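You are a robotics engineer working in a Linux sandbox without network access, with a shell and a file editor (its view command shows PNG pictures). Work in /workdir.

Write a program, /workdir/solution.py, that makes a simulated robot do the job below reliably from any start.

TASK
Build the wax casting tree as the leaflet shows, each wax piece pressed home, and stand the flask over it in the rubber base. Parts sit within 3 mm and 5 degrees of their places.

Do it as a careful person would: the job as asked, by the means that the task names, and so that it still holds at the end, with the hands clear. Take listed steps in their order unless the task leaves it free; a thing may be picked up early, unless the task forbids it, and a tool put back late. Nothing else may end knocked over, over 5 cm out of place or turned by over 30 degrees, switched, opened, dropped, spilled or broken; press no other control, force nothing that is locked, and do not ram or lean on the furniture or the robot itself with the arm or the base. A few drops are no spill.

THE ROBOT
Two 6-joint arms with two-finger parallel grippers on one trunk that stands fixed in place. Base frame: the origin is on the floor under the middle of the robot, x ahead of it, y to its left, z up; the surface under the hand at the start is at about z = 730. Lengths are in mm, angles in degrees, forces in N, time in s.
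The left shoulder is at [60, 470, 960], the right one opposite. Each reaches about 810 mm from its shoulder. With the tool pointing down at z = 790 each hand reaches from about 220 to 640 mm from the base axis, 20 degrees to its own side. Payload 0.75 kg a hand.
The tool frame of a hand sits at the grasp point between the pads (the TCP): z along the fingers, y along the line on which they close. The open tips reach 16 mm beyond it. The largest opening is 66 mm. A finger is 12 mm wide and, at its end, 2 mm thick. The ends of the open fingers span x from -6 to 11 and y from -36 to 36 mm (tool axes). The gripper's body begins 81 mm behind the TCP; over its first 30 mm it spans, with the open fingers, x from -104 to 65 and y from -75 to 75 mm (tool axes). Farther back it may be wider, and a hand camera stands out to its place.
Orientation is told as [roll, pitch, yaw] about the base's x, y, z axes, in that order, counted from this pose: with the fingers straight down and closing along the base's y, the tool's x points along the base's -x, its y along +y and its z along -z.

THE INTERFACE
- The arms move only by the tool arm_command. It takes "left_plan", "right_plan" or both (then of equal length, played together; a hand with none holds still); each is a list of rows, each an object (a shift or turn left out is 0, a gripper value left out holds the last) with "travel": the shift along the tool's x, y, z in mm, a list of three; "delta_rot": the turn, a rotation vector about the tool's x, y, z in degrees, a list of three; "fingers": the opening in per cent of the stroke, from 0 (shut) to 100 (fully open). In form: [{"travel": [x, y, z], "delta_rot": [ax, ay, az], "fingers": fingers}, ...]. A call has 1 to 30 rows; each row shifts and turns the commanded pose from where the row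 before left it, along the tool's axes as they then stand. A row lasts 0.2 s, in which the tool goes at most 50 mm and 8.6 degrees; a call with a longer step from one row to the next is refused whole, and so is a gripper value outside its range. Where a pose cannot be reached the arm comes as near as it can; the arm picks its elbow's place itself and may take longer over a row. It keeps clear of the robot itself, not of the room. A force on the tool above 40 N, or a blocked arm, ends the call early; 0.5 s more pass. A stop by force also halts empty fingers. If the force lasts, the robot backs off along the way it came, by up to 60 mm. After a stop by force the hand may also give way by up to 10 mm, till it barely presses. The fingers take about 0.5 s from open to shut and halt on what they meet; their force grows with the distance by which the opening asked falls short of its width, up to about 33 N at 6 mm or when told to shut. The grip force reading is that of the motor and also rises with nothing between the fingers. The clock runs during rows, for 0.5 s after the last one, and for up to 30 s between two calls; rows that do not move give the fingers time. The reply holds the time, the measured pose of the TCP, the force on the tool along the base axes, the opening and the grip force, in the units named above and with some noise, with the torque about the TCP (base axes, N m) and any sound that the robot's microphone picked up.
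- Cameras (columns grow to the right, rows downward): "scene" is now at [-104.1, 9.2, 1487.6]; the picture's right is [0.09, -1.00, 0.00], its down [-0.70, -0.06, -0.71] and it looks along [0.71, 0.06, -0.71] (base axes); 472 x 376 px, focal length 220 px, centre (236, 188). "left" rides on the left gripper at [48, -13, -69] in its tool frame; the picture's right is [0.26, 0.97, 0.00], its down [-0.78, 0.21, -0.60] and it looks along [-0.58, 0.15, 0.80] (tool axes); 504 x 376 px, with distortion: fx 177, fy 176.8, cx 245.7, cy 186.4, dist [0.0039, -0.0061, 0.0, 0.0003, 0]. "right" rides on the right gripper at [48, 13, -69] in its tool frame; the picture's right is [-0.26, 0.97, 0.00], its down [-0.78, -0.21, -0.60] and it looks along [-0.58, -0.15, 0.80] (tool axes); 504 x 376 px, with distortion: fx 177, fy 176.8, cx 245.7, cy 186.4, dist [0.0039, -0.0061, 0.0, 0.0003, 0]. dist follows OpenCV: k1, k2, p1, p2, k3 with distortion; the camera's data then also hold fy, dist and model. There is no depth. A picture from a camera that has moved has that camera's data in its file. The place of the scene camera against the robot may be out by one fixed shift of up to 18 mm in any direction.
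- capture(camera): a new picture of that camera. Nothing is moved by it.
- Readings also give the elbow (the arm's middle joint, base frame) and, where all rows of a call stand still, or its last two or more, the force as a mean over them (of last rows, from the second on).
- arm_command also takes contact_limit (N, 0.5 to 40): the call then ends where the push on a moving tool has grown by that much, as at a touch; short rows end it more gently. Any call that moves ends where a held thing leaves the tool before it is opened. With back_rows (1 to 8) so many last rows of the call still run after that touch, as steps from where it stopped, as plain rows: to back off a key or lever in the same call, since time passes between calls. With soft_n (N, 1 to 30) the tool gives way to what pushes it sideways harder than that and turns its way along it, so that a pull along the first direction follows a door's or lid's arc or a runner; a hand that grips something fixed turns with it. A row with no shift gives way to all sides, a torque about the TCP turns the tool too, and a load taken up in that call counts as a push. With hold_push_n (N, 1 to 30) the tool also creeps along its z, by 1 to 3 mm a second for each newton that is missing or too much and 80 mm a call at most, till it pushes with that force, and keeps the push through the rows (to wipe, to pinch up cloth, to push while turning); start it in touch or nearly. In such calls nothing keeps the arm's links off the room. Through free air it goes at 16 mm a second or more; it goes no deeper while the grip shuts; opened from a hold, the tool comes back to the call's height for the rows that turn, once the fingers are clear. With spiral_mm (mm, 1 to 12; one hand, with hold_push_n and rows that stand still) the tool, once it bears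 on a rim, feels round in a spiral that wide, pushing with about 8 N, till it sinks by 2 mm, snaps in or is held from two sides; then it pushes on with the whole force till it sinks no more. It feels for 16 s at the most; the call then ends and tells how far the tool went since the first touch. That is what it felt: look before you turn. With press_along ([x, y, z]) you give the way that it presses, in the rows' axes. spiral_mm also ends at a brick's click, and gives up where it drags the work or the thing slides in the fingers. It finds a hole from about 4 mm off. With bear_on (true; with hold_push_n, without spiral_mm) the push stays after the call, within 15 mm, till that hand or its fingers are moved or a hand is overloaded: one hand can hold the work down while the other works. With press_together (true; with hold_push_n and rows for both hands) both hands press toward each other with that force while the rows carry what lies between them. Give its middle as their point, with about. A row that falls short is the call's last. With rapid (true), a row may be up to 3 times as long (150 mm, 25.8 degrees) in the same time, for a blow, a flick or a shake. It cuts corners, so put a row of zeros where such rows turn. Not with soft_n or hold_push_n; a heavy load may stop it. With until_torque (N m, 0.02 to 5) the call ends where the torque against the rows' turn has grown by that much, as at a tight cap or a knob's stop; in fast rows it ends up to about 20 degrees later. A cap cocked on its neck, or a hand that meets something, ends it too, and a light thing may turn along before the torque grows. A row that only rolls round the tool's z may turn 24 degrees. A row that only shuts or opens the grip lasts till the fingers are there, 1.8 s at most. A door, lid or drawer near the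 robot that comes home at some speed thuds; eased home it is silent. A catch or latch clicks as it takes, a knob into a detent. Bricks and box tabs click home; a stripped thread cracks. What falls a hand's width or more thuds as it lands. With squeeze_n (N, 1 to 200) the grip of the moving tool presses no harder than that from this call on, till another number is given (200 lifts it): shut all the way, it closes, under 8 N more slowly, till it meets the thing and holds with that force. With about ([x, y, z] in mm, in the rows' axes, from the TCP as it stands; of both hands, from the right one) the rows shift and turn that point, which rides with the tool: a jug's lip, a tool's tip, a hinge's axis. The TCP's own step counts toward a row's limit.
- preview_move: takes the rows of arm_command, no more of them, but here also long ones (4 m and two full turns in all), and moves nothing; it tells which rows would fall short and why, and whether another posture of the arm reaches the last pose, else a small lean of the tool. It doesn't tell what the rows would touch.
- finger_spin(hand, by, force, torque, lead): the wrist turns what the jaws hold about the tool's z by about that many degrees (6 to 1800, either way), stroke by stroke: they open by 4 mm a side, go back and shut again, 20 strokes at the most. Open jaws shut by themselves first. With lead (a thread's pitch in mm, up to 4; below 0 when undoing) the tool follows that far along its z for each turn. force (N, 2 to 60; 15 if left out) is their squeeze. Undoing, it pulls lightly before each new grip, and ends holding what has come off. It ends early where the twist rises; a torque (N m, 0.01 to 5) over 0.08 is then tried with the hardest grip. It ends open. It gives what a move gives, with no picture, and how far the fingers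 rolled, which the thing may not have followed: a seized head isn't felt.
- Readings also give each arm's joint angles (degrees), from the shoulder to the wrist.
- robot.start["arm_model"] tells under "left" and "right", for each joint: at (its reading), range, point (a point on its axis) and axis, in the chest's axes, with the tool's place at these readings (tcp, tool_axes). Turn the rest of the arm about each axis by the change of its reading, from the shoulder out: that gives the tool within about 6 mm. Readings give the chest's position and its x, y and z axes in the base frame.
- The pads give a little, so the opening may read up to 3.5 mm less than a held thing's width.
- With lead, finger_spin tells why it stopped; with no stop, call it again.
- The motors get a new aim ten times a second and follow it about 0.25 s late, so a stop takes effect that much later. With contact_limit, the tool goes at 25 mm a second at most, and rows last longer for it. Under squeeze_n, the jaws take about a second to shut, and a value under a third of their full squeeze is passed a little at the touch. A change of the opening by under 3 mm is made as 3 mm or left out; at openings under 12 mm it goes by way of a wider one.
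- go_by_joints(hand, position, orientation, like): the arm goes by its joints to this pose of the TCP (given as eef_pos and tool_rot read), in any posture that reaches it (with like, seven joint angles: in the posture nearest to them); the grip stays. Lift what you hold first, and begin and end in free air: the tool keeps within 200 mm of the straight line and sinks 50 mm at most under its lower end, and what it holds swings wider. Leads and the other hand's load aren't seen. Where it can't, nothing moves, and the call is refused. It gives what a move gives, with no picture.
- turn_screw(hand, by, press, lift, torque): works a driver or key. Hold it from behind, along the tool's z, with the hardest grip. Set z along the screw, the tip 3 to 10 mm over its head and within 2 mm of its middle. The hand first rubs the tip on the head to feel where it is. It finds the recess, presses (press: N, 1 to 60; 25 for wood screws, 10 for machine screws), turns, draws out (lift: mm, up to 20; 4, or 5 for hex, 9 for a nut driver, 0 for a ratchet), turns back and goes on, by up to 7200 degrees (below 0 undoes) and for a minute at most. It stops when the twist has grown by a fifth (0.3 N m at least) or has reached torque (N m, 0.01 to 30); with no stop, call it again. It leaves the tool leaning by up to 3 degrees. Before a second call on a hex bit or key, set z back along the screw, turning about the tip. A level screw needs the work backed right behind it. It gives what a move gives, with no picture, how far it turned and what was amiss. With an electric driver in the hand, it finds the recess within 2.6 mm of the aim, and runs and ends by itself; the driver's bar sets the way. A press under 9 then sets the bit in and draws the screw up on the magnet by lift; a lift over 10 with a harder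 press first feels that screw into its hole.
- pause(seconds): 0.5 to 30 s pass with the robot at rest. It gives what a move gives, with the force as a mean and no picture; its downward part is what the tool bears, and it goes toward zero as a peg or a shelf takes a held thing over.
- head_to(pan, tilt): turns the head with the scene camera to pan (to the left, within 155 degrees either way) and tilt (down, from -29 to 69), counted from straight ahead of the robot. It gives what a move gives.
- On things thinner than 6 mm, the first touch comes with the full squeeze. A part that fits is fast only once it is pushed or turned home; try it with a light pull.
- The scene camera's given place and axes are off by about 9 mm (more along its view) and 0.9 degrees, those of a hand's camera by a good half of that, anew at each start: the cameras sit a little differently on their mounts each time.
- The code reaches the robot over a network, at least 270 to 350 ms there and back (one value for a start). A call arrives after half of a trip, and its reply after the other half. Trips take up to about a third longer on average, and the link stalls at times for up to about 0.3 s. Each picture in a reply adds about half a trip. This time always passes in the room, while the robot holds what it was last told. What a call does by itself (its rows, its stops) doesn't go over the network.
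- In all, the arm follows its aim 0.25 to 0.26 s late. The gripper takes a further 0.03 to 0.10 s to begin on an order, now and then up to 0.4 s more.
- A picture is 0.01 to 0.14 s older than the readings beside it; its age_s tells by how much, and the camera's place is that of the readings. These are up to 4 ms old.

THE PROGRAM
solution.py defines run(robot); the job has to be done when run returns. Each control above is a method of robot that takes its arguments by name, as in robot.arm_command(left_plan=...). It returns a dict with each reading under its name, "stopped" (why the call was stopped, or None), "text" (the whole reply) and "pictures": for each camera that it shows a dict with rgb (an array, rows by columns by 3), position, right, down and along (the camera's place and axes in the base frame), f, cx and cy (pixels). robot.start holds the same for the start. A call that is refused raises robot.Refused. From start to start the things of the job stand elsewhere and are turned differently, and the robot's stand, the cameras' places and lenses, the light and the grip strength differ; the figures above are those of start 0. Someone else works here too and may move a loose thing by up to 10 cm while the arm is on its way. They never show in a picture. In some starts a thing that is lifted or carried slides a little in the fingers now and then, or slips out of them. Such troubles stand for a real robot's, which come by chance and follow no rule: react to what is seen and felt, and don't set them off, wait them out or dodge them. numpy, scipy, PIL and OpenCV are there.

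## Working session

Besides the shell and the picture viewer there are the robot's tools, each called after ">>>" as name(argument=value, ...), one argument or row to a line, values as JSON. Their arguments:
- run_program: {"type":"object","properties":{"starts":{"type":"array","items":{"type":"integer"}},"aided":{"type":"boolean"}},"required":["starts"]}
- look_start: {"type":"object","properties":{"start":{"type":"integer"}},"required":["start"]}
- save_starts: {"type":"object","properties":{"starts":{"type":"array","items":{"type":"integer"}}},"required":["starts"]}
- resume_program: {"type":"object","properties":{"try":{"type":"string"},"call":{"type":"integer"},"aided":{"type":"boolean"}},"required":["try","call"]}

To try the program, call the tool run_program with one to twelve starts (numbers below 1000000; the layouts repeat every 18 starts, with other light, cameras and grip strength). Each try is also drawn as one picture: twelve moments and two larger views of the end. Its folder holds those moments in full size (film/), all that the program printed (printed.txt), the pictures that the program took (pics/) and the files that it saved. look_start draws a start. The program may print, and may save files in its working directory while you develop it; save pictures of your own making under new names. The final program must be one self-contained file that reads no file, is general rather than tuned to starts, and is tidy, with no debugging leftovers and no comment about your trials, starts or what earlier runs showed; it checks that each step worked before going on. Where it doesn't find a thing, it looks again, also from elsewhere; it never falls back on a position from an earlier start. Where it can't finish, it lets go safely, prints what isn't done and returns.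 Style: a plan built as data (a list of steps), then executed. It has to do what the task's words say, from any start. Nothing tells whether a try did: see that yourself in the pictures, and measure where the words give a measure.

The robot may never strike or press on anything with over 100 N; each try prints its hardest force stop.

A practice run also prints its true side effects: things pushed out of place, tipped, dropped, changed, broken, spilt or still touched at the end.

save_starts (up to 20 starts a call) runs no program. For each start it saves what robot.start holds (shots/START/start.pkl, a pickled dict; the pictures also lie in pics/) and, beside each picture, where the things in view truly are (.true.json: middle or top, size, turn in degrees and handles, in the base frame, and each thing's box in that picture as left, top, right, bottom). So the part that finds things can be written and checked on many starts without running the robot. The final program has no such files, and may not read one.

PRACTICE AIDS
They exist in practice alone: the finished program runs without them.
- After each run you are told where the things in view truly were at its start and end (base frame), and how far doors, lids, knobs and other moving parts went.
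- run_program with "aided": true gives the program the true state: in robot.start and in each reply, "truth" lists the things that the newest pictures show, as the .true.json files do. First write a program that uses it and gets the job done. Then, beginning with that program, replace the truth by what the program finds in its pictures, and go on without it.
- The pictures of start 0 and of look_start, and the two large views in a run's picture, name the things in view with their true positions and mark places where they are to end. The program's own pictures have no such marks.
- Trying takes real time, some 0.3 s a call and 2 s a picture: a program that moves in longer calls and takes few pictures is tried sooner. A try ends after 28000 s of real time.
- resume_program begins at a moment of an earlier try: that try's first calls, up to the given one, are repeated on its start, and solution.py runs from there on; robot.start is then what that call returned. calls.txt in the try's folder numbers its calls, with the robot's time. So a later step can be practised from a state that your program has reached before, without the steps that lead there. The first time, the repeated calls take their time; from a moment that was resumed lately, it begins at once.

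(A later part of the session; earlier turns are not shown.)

```bash
cd /workdir; sed -n '/step 1 /,/step 2 /p' runs/026_start22/trace.txt | cut -c1-200; echo; sed -n '/step 9 /,$p' runs/026_start22/trace.txt | cut -c1-330
```

```text
[11 28s] === step 1 find the tiers and the flask cpu 6
[11 28s] STASH
[16 44s]  inspect flask [-103.  -42.   70.] False [ 0. -0. -0. -0. -0.  0.] world [ 513.9 -179.5  803.3] sup 0.00/0
[20 55s]  inspect flask [-106.  -45.   70.] False [ 0. -0.  0. -0. -0.  0.] world [ 515.6 -179.5  801.2] sup 0.00/0
[24 65s]  inspect flask [ -22. -105.   70.] False [ 0. -0. -0.  0. -0.  0.] world [ 514.8 -182.1  801.5] sup 0.00/0
[28 75s]  inspect flask [ 32. -33.  70.] False [  25.   -25.     0.    -0.    -0.  -168.5] world [ 542.2 -205.   802.2] sup 0.06/172
[32 85s]  inspect flask [-88. 141.  70.] False [ -98.   128.     0.    -0.    -0.  -114.7] world [421.7 -49.9 801.9] sup 0.05/169
[36 95s]  inspect flask [-64. 135.  70.] False [ -98.   128.    -0.    -0.     0.  -114.7] world [422.7 -48.4 801.8] sup 0.05/169
[40 109s]  inspect flask [-31. 276.  70.] False [ -98.   128.     0.     0.    -0.  -114.7] world [419.8 -47.3 805.8] sup 0.05/169
[44 119s]  inspect flask [-169.    9.   70.] True [-174.4    7.2    3.1   -0.7    0.  -143.2] world [ 345.6 -167.8  809.9] sup 0.69/204
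[48 131s]  inspect green [  68. -150.   13.] True [  51.1 -144.4   -0.2    0.6   -0.   178.8] world [ 574.9 -315.6  762.8] sup 0.74/306
[52 143s]  inspect red [  58. -302.   13.] True [  47.6 -295.8    0.3    1.2    0.3  176.1] world [ 574.5 -466.7  759. ] sup 0.68/412
[52 143s] === step 2 press the red tier into the base cpu 34

[489 1067s] === step 9 stand the flask in the base cpu 104
[489 1067s] STASH
[489 1067s] PICK right flask at [-174.     8.7    0.3] tilt 20 askew 0 to [0. 0. 8.]    cpu 104
[491 1075s]   confirm flask sup 0.79/148 moved [ 0.  -0.   0.1 -0.  -0.  -0. ] sur 4
[493 1079s]   confirm flask sup 0.69/198 moved [-0. -0.  0. -0.  0.  0.] sur 3
[495 1083s]   confirm flask sup 0.62/248 moved [-0. -0.  0. -0.  0. -0.] sur 1
[496 1086s]  shut: off [ 0.2  0.7  0.4  0.2  0.1 -0.4] gap 2.3 F [3. 3. 1.]
[498 1089s]   study [(498, 1, 5)] sup 0.56/184 at [173.  -62.3  12.   -3.   -2.1  20.4] sd [0.4  0.43 0.29] slip [-1.   0.3 -0.3  3.9 -0.8 -1. ]
[498 1089s]  held: gap 2.3 slip [-1.   0.3 -0.3  3.9 -0.8 -1. ] F [-3. -2. -8.]
[501 1109s]   observer True [-152.  163.  129.] own [-85.  -6. 335.]
[503 1109s]   study [(502, 1, 5), (503, 1, 3)] sup 0.48/184 at [  2.1   0.1 145.9   0.1  -0.3  -0.5] sd [0.29 0.32 0.25] slip [-0.8  0.4 -0.4  3.7 -0.6 -1.2]
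[506 1115s]   study [(505, 1, 3), (506, 1, 1)] sup 0.47/182 at [ -0.9  -2.4 124.   -0.4   0.1  -0.3] sd [0.23 0.29 0.22] slip [-0.8  0.5 -0.3  3.7 -0.4 -1.3]
[510 1122s]   study [(509, 1, 3), (510, 1, 0)] sup 0.51/183 at [-0.8 -0.7 98.1 -0.3  0.3 -0.4] sd [0.2  0.26 0.18] slip [-0.7  0.5 -0.2  3.7 -0.5 -1.5]
[513 1128s]   study [(512, 1, 2), (513, 1, 2)] sup 0.51/197 at [-2.  -2.7 71.2 -0.3  0.4 -0.2] sd [0.19 0.21 0.17] slip [-0.5  0.5 -0.3  3.8 -0.4 -1.7]
[518 1136s]   study [(517, 1, 1), (518, 1, 1)] sup 0.62/206 at [-1.2 -1.1 46.9 -0.2  0.3 -0.1] sd [0.18 0.19 0.18] slip [-0.5  0.5 -0.3  3.7 -0.5 -1.8]
[522 1143s]   study [(521, 1, 1), (522, 1, 4)] sup 0.67/215 at [-2.3 -2.1 23.3 -0.2  0.6 -0.1] sd [0.18 0.16 0.18] slip [-0.4  0.5 -0.2  3.7 -0.5 -1.9]
[536 1166s]   lower False (-0.6 -0.0|123.9|-10) (-1.6 -0.5|71.4|-7) (-1.1 -0.4|71.4|-6) (-0.9 -0.3|45.9|-6) (-2.3 -2.1|23.3|2) (0.6 -0.6|19.6|0) (-2.5 -0.4|20.2|-5) (-2.3 -0.8|20.1|-2) (-1.9 -0.5|19.4|-1) (0.6 -0.1|16.1|-0) (-0.1 -0.5|13.8|1) (-0.5 0.0|13.5|0) (-1.2 -0.1|13.0|1) (-1.2 -0.1|13.2|-4) (0.1 0.4|13.6|-6) (-1.5 -1.1|1
[539 1168s]   study [(538, 1, 2), (539, 1, 2)] sup 0.66/228 at [-1.8 -1.  13.8 -0.   0.1 -0.8] sd [0.22 0.18 0.19] slip [-0.3  0.5 -0.5  3.7 -0.4 -1.8]
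[542 1173s]   study [(541, 1, 1), (542, 1, 4)] sup 0.61/221 at [-2.6 -2.4 21.7 -0.2  0.1 -1. ] sd [0.2  0.17 0.18] slip [-0.3  0.5 -0.4  3.7 -0.5 -1.9]
[545 1177s]   study [(544, 1, 1), (545, 1, 1)] sup 0.66/214 at [-0.3 -1.3 21.  -0.2 -0.1 -0.3] sd [0.18 0.16 0.17] slip [-0.4  0.5 -0.3  3.7 -0.5 -1.8]
[559 1200s]   lower False (-0.3 -1.3|21.0|-6) (-1.2 -1.1|20.8|-4) (-0.7 -0.6|19.4|-4) (-0.2 0.6|16.8|-4) (-1.0 0.5|15.1|-3) (-1.3 0.1|14.1|-3) (-1.3 -0.0|14.2|-7) (-1.1 0.0|14.4|-7) (-2.2 -0.1|13.0|-2) (-0.8 0.3|12.9|-9) (-2.9 -0.4|13.8|-2) (-1.5 -0.4|13.2|-8) (-0.4 0.1|14.7|-9) (-2.3 -0.3|14.0|-2) (-1.3 -0.1|13.8|-8)
[562 1202s]   study [(561, 1, 1), (562, 1, 2)] sup 0.67/227 at [-1.2 -0.5 14.2 -0.5  1.  -0.4] sd [0.21 0.17 0.18] slip [-0.4  0.5 -0.4  3.7 -0.5 -1.9]
[565 1207s]   study [(564, 1, 0), (565, 1, 3)] sup 0.67/217 at [ 0.1 -0.5 22.9 -0.6  0.9 -0.3] sd [0.19 0.16 0.18] slip [-0.5  0.5 -0.5  3.7 -0.5 -1.8]
[568 1211s]   study [(567, 1, 1), (568, 1, 1)] sup 0.63/226 at [-0.1  1.3 23.8 -0.   0.4 -0.3] sd [0.18 0.16 0.17] slip [-0.4  0.5 -0.4  3.7 -0.5 -1.9]
[582 1234s]   lower True (-0.1 1.3|23.8|-5) (-0.7 -0.6|23.0|-1) (-2.1 -1.1|22.8|1) (0.2 -1.1|20.5|0) (0.4 -1.0|20.2|-1) (-0.6 -1.5|18.6|-4) (-1.6 -1.5|17.8|1) (-0.3 -1.0|16.1|1) (-0.1 -1.0|15.7|-2) (-2.9 -1.6|15.2|-5) (-0.5 -1.2|15.9|-6) (-2.0 -1.6|15.9|-0) (1.7 0.4|12.2|-1) (1.6 0.3|12.3|-5) (0.9 0.1|12.8|-5)
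[585 1244s]   enter False 4~: (-0.7 -1.8|10.8|2) 4~: (-1.3 -1.6|11.4|2) 5~: (-0.4 -1.3|11.3|3) []
[588 1246s]   study [(587, 1, 1), (588, 1, 3)] sup 0.65/216 at [ 0.9 -2.6 11.3 -0.8  0.1 -0.5] sd [0.21 0.17 0.18] slip [-0.1  0.6 -0.4  3.9 -0.5 -2. ]
[591 1252s]   study [(590, 1, 1), (591, 1, 2)] sup 0.64/220 at [ 1.5 -2.6 23.7 -0.9  0.1 -0.6] sd [0.19 0.17 0.18] slip [-0.3  0.5 -0.3  3.8 -0.5 -2. ]
[594 1256s]   study [(593, 1, 1), (594, 1, 3)] sup 0.62/230 at [-1.7 -0.7 24.4 -0.2  0.3  0.2] sd [0.18 0.16 0.17] slip [-0.4  0.5 -0.3  3.7 -0.5 -1.9]
[608 1279s]   lower True (-1.7 -0.7|24.4|-5) (-2.2 -1.3|23.9|-1) (-0.3 -0.3|22.3|-3) (0.3 0.5|19.6|-0) (0.2 0.5|19.5|-3) (0.0 0.4|18.5|-3) (-0.1 -0.0|16.9|0) (-0.2 -0.2|16.7|-4) (-1.5 -0.7|17.0|1) (-1.0 -0.7|16.2|1) (1.0 0.1|14.1|-0) (-0.1 0.2|14.1|1) (-0.0 0.3|13.7|-1) (0.2 0.1|12.2|-2) (-0.3 -0.2|12.1|-0)
[610 1286s]   enter True 4~: (-1.0 0.1|5.6|-3) 4~: (1.7 0.3|0.7|-7) []
[613 1288s]   study [(612, 1, 4), (613, 1, 5)] sup 0.70/203 at [-0.5 -0.6  1.8 -0.7  0.6 -0.3] sd [0.19 0.16 0.18] slip [-0.3  0.5 -0.3  3.5 -1.1 -2.2]
[617 1298s]   confirm flask sup 0.70/164 moved [ 0.7 -0.5  0.2 -0.1 -0.4 -0.1] sur 8
[617 1298s]  released flask at [  -0.8    0.4    0.3   -0.5    0.  -165.1] sup 0.70/164 base [-0.9 -0.2 -0.   0.1  0.1  2.6]
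[617 1298s] STASH
[617 1298s] === step 10 take the hands clear cpu 142
[617 1298s] STASH
```

```bash
cd /workdir; awk -F'[][ ]' '$2>=100 && $2<=230' runs/026_start38/trace.txt | cut -c1-300 | grep -v confirm
```

```text
[102 265s]  released ring at [-0.2 -0.1  0.   0.1 -0.   0.5] sup 0.70/107 base [-0.4  0.4 -0.2  0.   0.2 -1.4]
[102 265s] STASH
[102 265s] PICK left ring at [-109.9  240.1    4.9] tilt 42 askew 0 to [27.   0.  20.2]    cpu 34
[109 281s]  shut: off [ 0.4 -0.9  0.2 -0.  -0.2 -0.2] gap 6.5 F [-0.  0.  0.]
[111 284s]   study [(111, 1, 2)] sup 0.86/68 at [-130.8  242.    -1.6   -0.7   -0.7   -1.5] sd [0.84 1.38 0.65] slip [-0.4  0.   0.1  0.3  0.1 -0.1]
[111 284s]  held: gap 6.5 slip [-0.4  0.   0.1  0.3  0.1 -0.1] F [-0.  1.  2.]
[113 293s]   observer True [-123.  -44.   40.] own [-13.  89.  87.]
[115 293s]   study [(114, 1, 14), (115, 1, 8)] sup 0.77/94 at [-1.1  1.7 28.9  0.2 -0.9 -1.3] sd [0.19 0.24 0.12] slip [ 0.2 -0.4  0.2  1.3 -0.1 -1. ]
[118 297s]   study [(117, 1, 7), (118, 1, 7)] sup 0.82/91 at [-0.1  0.9 16.5  0.  -0.4 -0.3] sd [0.16 0.21 0.11] slip [ 0.1 -0.5  0.2  1.5 -0.1 -1. ]
[122 306s]   lower True (-0.1 0.9|16.5|4) (0.3 0.3|12.4|4) (-0.5 -1.9|12.1|3) (-0.3 -0.3|10.6|2) (-0.3 -0.3|9.0|4)
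[125 316s]   enter False 4~: (0.9 -2.4|8.3|9) 4~: (1.4 1.3|8.6|2) 5~: (0.9 -4.1|6.9|9) []
[128 318s]   study [(127, 1, 11), (128, 1, 10)] sup 0.73/88 at [ 1.4 -0.4  8.2  3.  -1.9 -0.2] sd [0.19 0.28 0.11] slip [-1.  -0.3  1.6  3.4  3.4 -1.5]
[131 323s]   study [(130, 1, 7), (131, 1, 6)] sup 0.71/84 at [ 1.5  1.5 19.4  6.7 -2.6 -0.9] sd [0.16 0.23 0.1 ] slip [-0.6 -0.5  1.4  3.8  7.1 -1.9]
[134 328s]   study [(133, 1, 5), (134, 1, 7)] sup 0.71/90 at [-1.8  1.2 14.6  0.9 -0.1  0. ] sd [0.13 0.2  0.1 ] slip [-0.4 -0.6  1.4  3.9  7.9 -1.9]
[137 334s]   lower True (-1.8 1.2|14.6|3) (-0.3 0.4|11.9|4) (0.3 -0.1|9.5|4) (-0.3 -0.5|8.8|3)
[140 345s]   enter False 4~: (1.4 -1.7|8.3|7) 4~: (1.0 -0.7|8.7|3) 5~: (1.3 -2.2|8.0|8) []
[143 347s]   study [(142, 1, 5), (143, 1, 9)] sup 0.77/81 at [ 0.8 -0.8  8.4  0.2  0.6 -0.3] sd [0.16 0.29 0.1 ] slip [-0.6 -0.9  1.9  3.8  8.6 -2.2]
[146 352s]   study [(145, 1, 4), (146, 1, 4)] sup 0.76/97 at [ 0.1  0.4 19.4  2.2  1.1 -0.1] sd [0.15 0.22 0.09] slip [-0.1 -0.9  1.7  3.4 10.7 -2. ]
[149 356s]   study [(148, 1, 2), (149, 1, 2)] sup 0.81/98 at [-0.3  0.4 17.  -0.1  0.   0.2] sd [0.13 0.21 0.09] slip [-0.1 -0.9  1.8  3.3 10.6 -1.9]
[156 368s]   lower True (-0.3 0.4|17.0|-7) (0.0 -0.2|16.3|-5) (-0.2 -0.7|15.2|-1) (-0.1 -1.5|14.7|1) (-0.2 -0.9|11.3|5) (-0.6 -1.3|9.4|5) (-0.2 -1.1|9.4|1) (-0.4 -0.9|9.0|0)
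[159 379s]   enter True 4~: (1.4 -1.9|7.1|6) 4~: (-0.1 0.6|3.2|-3) 5~: (0.4 -1.7|-1.3|8) []
[164 387s]   push 8: (0.4 -1.6|-1.2|2) 12: (0.2 -1.3|-1.4|6) 16: (-0.0 -0.8|-1.4|11) 20: (-1.1 -1.1|-1.8|19) 24: (-1.0 0.9|-5.7|22) []
[167 389s]   study [(166, 0, 4), (167, 1, 9), (166, 1, 4), (167, 1, 3)] sup 0.78/51 at [-0.6  1.8 -0.3 -0.4 -1.2 -0.7] sd [0.28 0.78 0.1 ] slip [-0.2 -1.3  7.3  4.5  9.5 -2. ]
[168 396s]   enter True 4~: (1.1 -0.7|-0.3|10) []
[173 404s]   push 8: (1.2 -0.7|-0.1|0) 12: (1.0 -0.4|-0.4|9) 16: (0.8 -0.3|-0.6|14) 20: (0.8 -0.2|-0.8|20) 24: (0.9 -0.3|-1.0|24) []
[176 406s]   study [(175, 1, 3), (176, 1, 8)] sup 0.87/47 at [ 0.5 -0.4 -0.2 -2.1 -1.2 -0.4] sd [0.25 0.55 0.1 ] slip [-0.5 -1.5  7.6  5.1  7.3 -2.1]
[177 412s]   enter True 4~: (1.4 -1.3|-0.2|8) []
[182 420s]   push 8: (1.4 -1.2|-0.1|0) 12: (1.4 -0.5|-0.4|7) 16: (0.9 0.0|-0.5|13) 20: (1.1 -0.1|-0.6|17) 24: (1.1 -0.0|-0.8|22) []
[185 422s]   study [(184, 1, 2), (185, 1, 5)] sup 0.74/42 at [ 0.7 -1.2  1.5 -1.  -0.3 -0.8] sd [0.26 0.63 0.11] slip [ 0.1 -1.3  7.7  5.2  6.  -2.2]
[186 427s]   enter True 4~: (-0.4 1.0|-2.6|-0) []
[187 429s]   push 8: (-0.5 0.9|-4.8|14) []
[190 431s]   study [(189, 1, 2), (190, 1, 7)] sup 0.57/50 at [-1.1  1.9 -4.7 -0.3 -0.5 -0.7] sd [0.32 0.64 0.11] slip [-0.4 -1.4  7.8  5.3  5.4 -2.3]
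[193 436s]   study [(192, 1, 3), (193, 1, 4), (192, 1, 1), (193, 1, 3)] sup 0.60/61 at [-1.3  1.1 18.9 -2.9 -3.3 -1.1] sd [0.21 0.23 0.11] slip [-0.3 -2.   7.7  7.8  2.7 -2.5]
[193 436s]   TROUBLE the ring does not go in
[196 449s]   observer True [-131.  -60.   90.] own [-12.  88.  81.]
[198 449s]   study [(197, 1, 8), (198, 1, 3), (197, 1, 2), (198, 1, 1), (197, 1, 2), (198, 1, 2)] sup 0.58/67 at [-1.1  9.1 34.8 20.3  1.7  0.2] sd [0.18 0.63 0.12] slip [ 2.2 -1.2  7.3  6.2 22.8 -0.9]
[201 458s]   study [(200, 1, 2), (201, 1, 3), (200, 1, 1), (201, 1, 2)] sup 0.66/68 at [-0.6  0.9 16.1 -0.4 -0.1 -0.4] sd [0.16 0.5  0.11] slip [ 2.3 -1.2  7.   6.1 22.1 -1.3]
[205 467s]   lower True (-0.6 0.9|16.1|4) (-0.3 0.1|13.8|5) (0.1 -0.1|11.5|5) (0.2 -0.5|10.1|6) (0.2 -0.3|8.7|6)
[208 478s]   enter False 4~: (0.6 0.1|8.5|2) 4~: (2.2 -1.6|8.3|8) 5~: (-0.8 -0.2|4.1|-2) []
[211 480s]   study [(210, 1, 21), (211, 1, 6)] sup 0.51/57 at [-2.1  2.5  3.9  1.4 -0.2  1. ] sd [0.21 0.53 0.12] slip [ 2.3 -1.2  7.2  6.  23.2 -1.3]
[214 485s]   study [(213, 0, 1), (214, 1, 3), (213, 1, 1), (214, 1, 3), (213, 1, 2), (214, 1, 2)] sup 0.56/74 at [-2.9  8.8 19.6 15.1  0.6  0.9] sd [0.16 0.36 0.11] slip [ 3.6 -1.2  6.3  5.5 37.1 -0.8]
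[217 492s]   study [(216, 1, 1), (217, 1, 7)] sup 0.53/78 at [ 0.5 -0.3 18.8 -0.7  0.4  0.3] sd [0.14 0.26 0.11] slip [ 3.4 -1.1  6.4  5.2 36.6 -0.8]
[222 502s]   lower True (0.5 -0.3|18.8|6) (0.9 -1.1|17.0|6) (0.2 -0.8|14.3|6) (0.0 -0.1|11.8|7) (0.4 -0.7|9.9|7) (0.6 -0.3|9.0|6)
[224 509s]   enter True 4~: (0.5 1.3|4.6|1) 4~: (1.6 -0.9|1.7|6) []
[226 512s]   push 8: (1.2 -0.4|1.6|-2) 12: (0.6 -0.6|-0.1|5) ['snap']
[230 519s]  released ring at [ 0.2  0.  -0.1  0.1  0.  -0.5] sup 0.85/140 base [ 0.3 -0.3 -0.3  0.1  0.3 -1. ]
[230 519s] STASH
[230 519s] PICK left ring at [-109.8  190.1    4.8] tilt 42 askew 0 to [-27.    0.   20.2]    cpu 72
```

```bash
cd /workdir; ls; wc -l src/*; cat mk.sh; ls runs | tail -20
```

```text
ba.py
dev.py
e1.py
e10.py
e11.py
e2.py
e3.py
e4.py
e5.py
e6.py
e7.py
e8.py
e9.py
ed.py
env.py
fake.py
fing.pkl
fits12.pkl
fits30.pkl
kin.py
kit0.py
lib0.py
lib1.py
mk.sh
o1.txt
o2.txt
pics
replay.py
runs
sf.py
shots
show.py
solution.py
src
src_024
src_025
st
start0
t1.pkl
t1.py
t10.py
t11.py
t12.py
t13.py
t14.py
t15.py
t16.py
t17.py
t18.py
t19.py
t2.pkl
t2.py
t20.py
t21.py
t22.py
t23.py
t24.py
t25.py
t3.py
t30.py
t31.py
t32.py
t33.py
t34.py
t35.py
t36.py
t4.py
t40.py
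t41.py
t42.py
t42b.py
t43.py
t44.py
t45.py
t46.py
t47.py
t48.py
t49.py
t5.py
t50.py
t51.py
t52.py
t53.py
t54.py
t55.py
t56.py
t57.py
t58.py
t59.py
t6.py
t60.py
t61.py
t7.py
t8.py
t9.py
tools.py
v
vis.py
x1.py
x10.py
x11.py
x12.py
x2.py
x3.py
x4.py
x5.py
x6.py
x7.py
x8.py
x9.py
xk.py
xk_old.py
xs.py
xt.py
  213 src/a_geometry.py
   88 src/b_models.py
   93 src/c_belief.py
  230 src/d_vision.py
  342 src/e_arm.py
   55 src/f_world.py
  150 src/g_motion.py
  233 src/h_search.py
  219 src/i_grasp.py
  254 src/j_handle.py
   87 src/k_job.py
 1964 total
#!/bin/bash
# usage: mk.sh [experiment.py]  -> solution.py with the dev wrapper ; mk.sh final -> clean
cd /workdir
if [ "$1" = final ]; then cat src/*.py > solution.py; else cat src/*.py xk.py $1 dev.py > solution.py; fi
python3 -c "import ast;ast.parse(open('solution.py').read())" && wc -l solution.py
022_start1
022_start10
022_start17
022_start3
022_start4
023_start12
024_start1
024_start11
024_start12
024_start26
024_start32
024_start7
025_start1
025_start12
025_start26
025_start32
026_start22
026_start24
026_start29
026_start38
```

```bash
cd /workdir; cat src/a_geometry* src/b_models*
```

```text
"""Builds the wax casting tree and stands the flask over it.

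Every thing is a solid model whose outline is fitted to the camera pictures. One Kalman filter
holds the places of the things together with the errors of the arms and of the cameras.
Lengths are in mm and joint angles in degrees.
"""
import contextlib
import functools
import itertools

import cv2
import numpy as np
from scipy.linalg import block_diag
from scipy.spatial import ConvexHull
from scipy.spatial.distance import cdist
from scipy.spatial.transform import Rotation

# ------------------------------------------------------------------------------------ geometry

EX, EY, EZ = np.eye(3)
DEG = np.pi / 180


class Trouble(Exception):
    """A step could not be done."""


def unit(v):
    return v / np.maximum(np.linalg.norm(v, axis=-1, keepdims=True), 1e-12)


def skew(v):
    return np.array([[0, -v[2], v[1]], [v[2], 0, -v[0]], [-v[1], v[0], 0]])


def turn(vector):
    """The rotation matrix of a rotation vector in radians."""
    angle = max(np.linalg.norm(vector), 1e-12)
    K = skew(np.asarray(vector) / angle)
    return np.eye(3) + np.sin(angle) * K + (1 - np.cos(angle)) * K @ K


def pose(R=np.eye(3), p=(0, 0, 0)):
    T = np.eye(4)
    T[:3, :3], T[:3, 3] = R, p
    return T


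def shift(x=0, y=0, z=0):
    return pose(p=(x, y, z))


def spin(degrees, axis=EZ):
    return pose(turn(axis * degrees * DEG))


def inverse(T):
    return pose(T[:3, :3].T, -T[:3, :3].T @ T[:3, 3])


def carry(T, points):
    return np.asarray(points) @ T[:3, :3].T + T[:3, 3]


def twist(x):
    return pose(turn(x[3:]), x[:3])


def untwist(T):
    return np.r_[T[:3, 3], Rotation.from_matrix(T[:3, :3]).as_rotvec()]


def adjoint(T):
    R = T[:3, :3]
    return np.block([[R, skew(T[:3, 3]) @ R], [np.zeros((3, 3)), R]])


def between(A, B, share):
    return A @ twist(share * untwist(inverse(A) @ B))


def heading(T):
    return np.arctan2(T[1, 0], T[0, 0]) / DEG


def angle_between(a, b):
    return np.arccos(np.clip(unit(a) @ unit(b), -1, 1)) / DEG


def wrap(angle, period=360):
    return (angle + period / 2) % period - period / 2


def spread(mm, degrees):
    """Six standard deviations of a pose; each argument is one number or three."""
    return np.r_[np.ones(3) * mm, np.ones(3) * degrees * DEG]


def distinct(rows, cell):
    """One of the rows for each cell of a grid."""
    return rows[np.unique(np.round(rows / cell) + 0.0, axis=0, return_index=True)[1]]


def box(*ranges):
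    return np.array(list(itertools.product(*ranges)), float)


def circle(radius, sides):
    t = np.arange(sides + 1) * 2 * np.pi / sides
    return radius * (1 + (np.pi / sides) ** 2 / 3) * np.c_[np.cos(t), np.sin(t)]


def rod(a, b, radius, end_radius=None, sides=16):
    a, b = np.array(a, float), np.array(b, float)
    along = unit(b - a)
    across = unit(np.cross(along, EY if abs(along[1]) < 0.9 else EX))
    rim = circle(1, sides)[1:] @ [across, np.cross(along, across)]
    return np.vstack([a + radius * rim, b + (end_radius or radius) * rim])


def post(x, y, low, high, radius, end_radius=None, sides=16):
    return rod([x, y, low], [x, y, high], radius, end_radius, sides)


def lathe(section, sides):
    """The convex pieces of a ring whose section is given as (radius, z) corners."""
    rims = np.array([np.c_[circle(r, sides), np.full(sides + 1, z)] for r, z in section])
    return [rims[:, i:i + 2].reshape(-1, 3) for i in range(sides)]


def tube(inner, outer, low, high, sides=36):
    return lathe(list(itertools.product((inner, outer), (low, high))), sides)


def loft(sections):
    return [np.vstack(pair) for pair in zip(sections, sections[1:])]


class Shape:
    """A solid made of convex parts, given as (material, list of corner arrays) pairs."""

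    def __init__(self, *groups):
        self.parts = [corners for _, parts in groups for corners in parts]
        self.material = np.array([material for material, parts in groups for _ in parts])
        self.faces, balls, edges = [], [], []
        for number, corners in enumerate(self.parts):
            hull = ConvexHull(corners)
            normals = hull.equations[:, :3]
            self.faces.append(distinct(hull.equations, 1e-4))
            middle = (corners.min(0) + corners.max(0)) / 2
            balls.append([*middle, np.linalg.norm(corners - middle, axis=1).max()])
            edges += [[*corners[face[i - 1]], *corners[face[i - 2]], *normals[f], *normals[other], number]
                      for f, face in enumerate(hull.simplices) for i, other in enumerate(hull.neighbors[f])
                      if other > f and normals[f] @ normals[other] < 0.99999]
        most = max(map(len, self.faces))
        self.planes = np.array([np.vstack([p, np.tile(p[0], (most - len(p), 1))]) for p in self.faces])
        self.balls, self.edges = np.array(balls), np.array(edges)
        self.corners = np.vstack(self.parts)
        self.middle, self.half = (self.corners.min(0) + self.corners.max(0)) / 2, np.ptp(self.corners, axis=0) / 2
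        self.radius = np.linalg.norm(self.corners - self.middle, axis=1).max()
        self.probes = distinct(self.corners, 2 + self.radius / 12)

    def cast(self, eye, rays):
        """Distance, material and surface normal where each ray first meets the solid."""
        offset = self.balls[:, :3] - eye
        tangent = (offset ** 2).sum(1) - self.balls[:, 3] ** 2
        near = offset @ rays.T > np.where(tangent > 0, np.sqrt(np.abs(tangent)), -np.inf)[:, None]
        nearness, material, normal = np.full(len(rays), 1e-9), np.full(len(rays), ROOM), np.zeros_like(rays)
        for part in np.flatnonzero(near.any(1)):
            ray, normals = np.flatnonzero(near[part]), self.faces[part][:, :3]
            height = normals @ eye + self.faces[part][:, 3] + 1e-9
            crossing = (normals / -height[:, None]) @ rays[ray].T
            entries = crossing[height > 0]
            entry = entries.min(0) if len(entries) else 0
            hit = entry > np.maximum(crossing[height < 0].max(0), nearness[ray])
            if hit.any():
                nearness[ray[hit]], material[ray[hit]] = entry[hit], self.material[part]
                normal[ray[hit]] = normals[height > 0][entries[:, hit].argmin(0)]
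        return 1 / nearness, material, normal

    def outline(self, eye, step):
        """Points on the outline and the creases, a given angle apart, with their outward normals."""
        a, b, first, second = np.split(self.edges[:, :12], 4, axis=1)
        front, other = ((eye - a) * first).sum(1) > 0, ((eye - a) * second).sum(1) > 0
        keep = (front != other) | (front & ((first * second).sum(1) < 0.5))
        a, b, outward, part = a[keep], b[keep], (first + second)[keep], self.edges[keep, 12].astype(int)
        length = np.linalg.norm(unit(a - eye) - unit(b - eye), axis=1) / step
        ends = np.r_[0, np.cumsum(length)]
        at = np.arange(0.5, ends[-1])
        i = np.searchsorted(ends, at) - 1
        points = a[i] + ((at - ends[i]) / length[i])[:, None] * (b - a)[i]
        normals = unit(np.cross((b - a)[i], points - eye))
        normals *= np.sign((normals * outward[i]).sum(1) + 1e-9)[:, None]
        return points, normals, self.material[part[i]]

    def filling(self, step):
        """A grid of points that fills the solid."""
        grid = self.middle + box(*[np.arange(step / 2 - half, half, step) for half in self.half])
        return grid[np.any([(grid @ p[:, :3].T + p[:, 3]).max(1) < 0 for p in self.planes], axis=0)]

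    def clearance(self, points, radii, within):
        """A lower bound of the distance between the solid and a set of balls."""
        near = (np.abs(points - self.middle) - self.half).max(1) - radii < within
        if not near.any():
            return within
        points, radii = points[near], radii[near]
        rough = np.linalg.norm(points[:, None] - self.balls[:, :3], axis=2) - self.balls[:, 3]
        i, part = np.nonzero(rough - radii[:, None] < within)
        planes = self.planes[part]
        distance = (np.einsum("nfj,nj->nf", planes[..., :3], points[i]) + planes[..., 3]).max(1)
        return (np.maximum(distance, rough[i, part]) - radii[i]).min(initial=within)


# -------------------------------------------------------------------------------------- models

ROOM, TABLE, BOARD, WOOD, YELLOW, RED, GREEN, RUBBER, STEEL, SHADE, HOLE, FINGER, ROBOT = range(13)
# How each material looks beside the board: log(R/G), log(G/B) and a share of log brightness.
LOOKS = np.array([[-0.15, -0.15, 0.2], [-0.05, 0.1, 0.25], [0, 0, 0], [0.15, 0.2, 0.1], [0.05, 0.7, 0.15],
                  [0.9, -0.15, -0.1], [-0.9, 0.25, 0.05], [-0.25, -0.25, -0.35], [-0.08, -0.08, -0.15],
                  [-0.08, -0.08, -0.45], [0, 0, -0.7], [-0.25, -0.25, -0.35], [-0.25, -0.25, -0.35]])

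PEG = 9.0
BOSS_TOP, BASE_FLOOR, BASE_RIM, RACK_TOP = 22.0, 8.0, 20.0, 14.0
RED_TOP, RED_CUP_TOP, GREEN_TOP, GREEN_CUP_TOP = 45.5, 29.2, 53.5, 40.5
RED_CUPS = [(27, 0), (0, 27), (-27, 0), (0, -27)]
GREEN_CUPS = [(17.7, 17.7), (-17.7, 17.7), (-17.7, -17.7), (17.7, -17.7)]
RACKS = {"ring": [(-110, y) for y in (290, 240, 190, 140)],
         "leaf": [(-20, y) for y in (290, 240, 190, 140)],
         "fan": [(70, 190)]}
LOOSE = ("red", "green", "flask")
PUCKS = [(-105, -135), (-105, -225)]
FLASK_RADIUS, FLASK_BORE, FLASK_HEIGHT, FLASK_WEIGHT = 44.3, 42.3, 140.0, 4.5
FLASK_HOLES = [(angle + 15 * (row % 2), 30 + 20 * row) for row in range(5) for angle in range(0, 360, 30)]


def round_hole(x, y, z):
    return post(x, y, z - 0.1, z + 0.05, 2.2, sides=12)


def square_hole(x, y, z):
    return box((x - 3.1, x + 3.1), (y - 3.1, y + 3.1), (z - 0.1, z + 0.05))


def tier(colour, trunk, hole, cups, cup_top):
    low = cup_top - 12.5
    return Shape((colour, [box((-2.7, 2.7), (-2.7, 2.7), (0, PEG)), *trunk]),
                 (colour, [post(x, y, low, cup_top, 5.1) for x, y in cups]),
                 (colour, [rod([0, 0, low - 4.7], [x, y, low + 0.5], 2.3, sides=8) for x, y in cups]),
                 (HOLE, [hole] + [round_hole(x, y, cup_top) for x, y in cups]))


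def flat_piece(sections):
    stem = [post(0, 0, 0.1, PEG, 1.85, 2, sides=12), post(0, 0, PEG, 14, 3.55, 1.95, sides=12)]
    return Shape((YELLOW, stem + loft(sections)))


def blade(taper, widths):
    """A leaf-like piece with a lens-shaped section, from its half widths at several heights."""
    lens = np.sign(circle(1, 12)[1:]) * np.abs(circle(1, 12)[1:]) ** 0.8
    return flat_piece([np.c_[lens * [2 + taper * (width - 7), width], np.full(12, z)] for z, width in widths])


def band():
    section = [(side * share, radius) for side in (-1, 1) for share, radius in ((0.7, 9.3), (1, 10.1), (0.65, 10.9))]
    return flat_piece([np.array([[x * (3.07 + 0.66 * z), radius * y, 24.9 + radius * z] for x, radius in section])
                       for y, z in circle(1, 20)])


def finger(side, grow=0.0):
    """One finger in the tool's frame, with the jaws shut."""
    sections = [(16 + grow, -1.2, 7.9, 1.1), (-20, -13.6, 15.4, 17.1), (-38, -19.6, 19.2, 24.4),
                (-48, -23, 28.1, 25.4), (-54, -25, 27.8, 26), (-60, -23.5, 23.2, 27.9), (-81, -17, 17, 26)]
    parts = loft([box((far - grow, near + grow), side * np.array([1.55 - 0.09 * z - grow, back + grow]), (z,))
                  for z, far, near, back in sections])
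    return Shape((ROBOT if grow else FINGER, parts[:2]), (ROBOT, parts[2:]))


SHAPES = {
    "board": Shape((BOARD, [box((-180, 140), (-330, 330), (-9, 0))]),
                   (WOOD, [box((x - 11, x + 11), (120, 310), (0, RACK_TOP)) for (x, _), *_ in RACKS.values()]),
                   (WOOD, tube(52.6, 59.9, 0, 6) + [post(x, y, 0, RACK_TOP, 14) for x, y in PUCKS]),
                   (HOLE, [round_hole(x, y, RACK_TOP) for holes in RACKS.values() for x, y in holes]),
                   (HOLE, [square_hole(x, y, RACK_TOP) for x, y in PUCKS])),
    "base": Shape((RUBBER, tube(45, 52, 0, BASE_RIM) + [post(0, 0, 0, BASE_FLOOR, 48), post(0, 0, 0, BOSS_TOP, 12)]),
                  (HOLE, [square_hole(0, 0, BOSS_TOP)])),
    "red": tier(RED, [post(0, 0, PEG, RED_TOP, 5.9), post(0, 0, 34, RED_TOP, 6.8)],
                square_hole(0, 0, RED_TOP), RED_CUPS, RED_CUP_TOP),
    "green": tier(GREEN, [post(0, 0, PEG, GREEN_TOP, 5.9)], round_hole(0, 0, GREEN_TOP), GREEN_CUPS, GREEN_CUP_TOP),
    "ring": band(),
    "leaf": blade(0.09, [(13, 0.9), (16, 3.2), (20, 6.5), (25, 8.2), (30, 7.9), (35, 6.2), (39, 3.9), (43.4, 0.4)]),
    "fan": blade(0, [(13, 1.45), (18, 2.45), (24, 4.45), (30, 7.5), (35, 10.5), (38, 9.8), (40.9, 2.2)]),
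    "flask": Shape((STEEL, tube(FLASK_BORE, FLASK_RADIUS, 0, FLASK_HEIGHT)),
                   (SHADE, tube(FLASK_BORE - 0.1, FLASK_BORE + 0.1, 0, FLASK_HEIGHT - 0.1)),
                   (HOLE, [carry(spin(angle), rod([FLASK_RADIUS, 0, z], [FLASK_RADIUS + 0.15, 0, z], 4.7, sides=10))
                           for angle, z in FLASK_HOLES])),
    "table": Shape((TABLE, [box((-215, 330), (-370, 900), (-40, -9))])),
    "leaflet": Shape((ROOM, [np.vstack([box((150, 230), (-330, 330), (-9,)), box((200, 230), (-330, 330), (265,))])])),
    "platform": Shape((ROBOT, [box((-300, 203), (-630, 630), (755, 835)), box((-300, -60), (-90, 90), (835, 1550))])),
}
```

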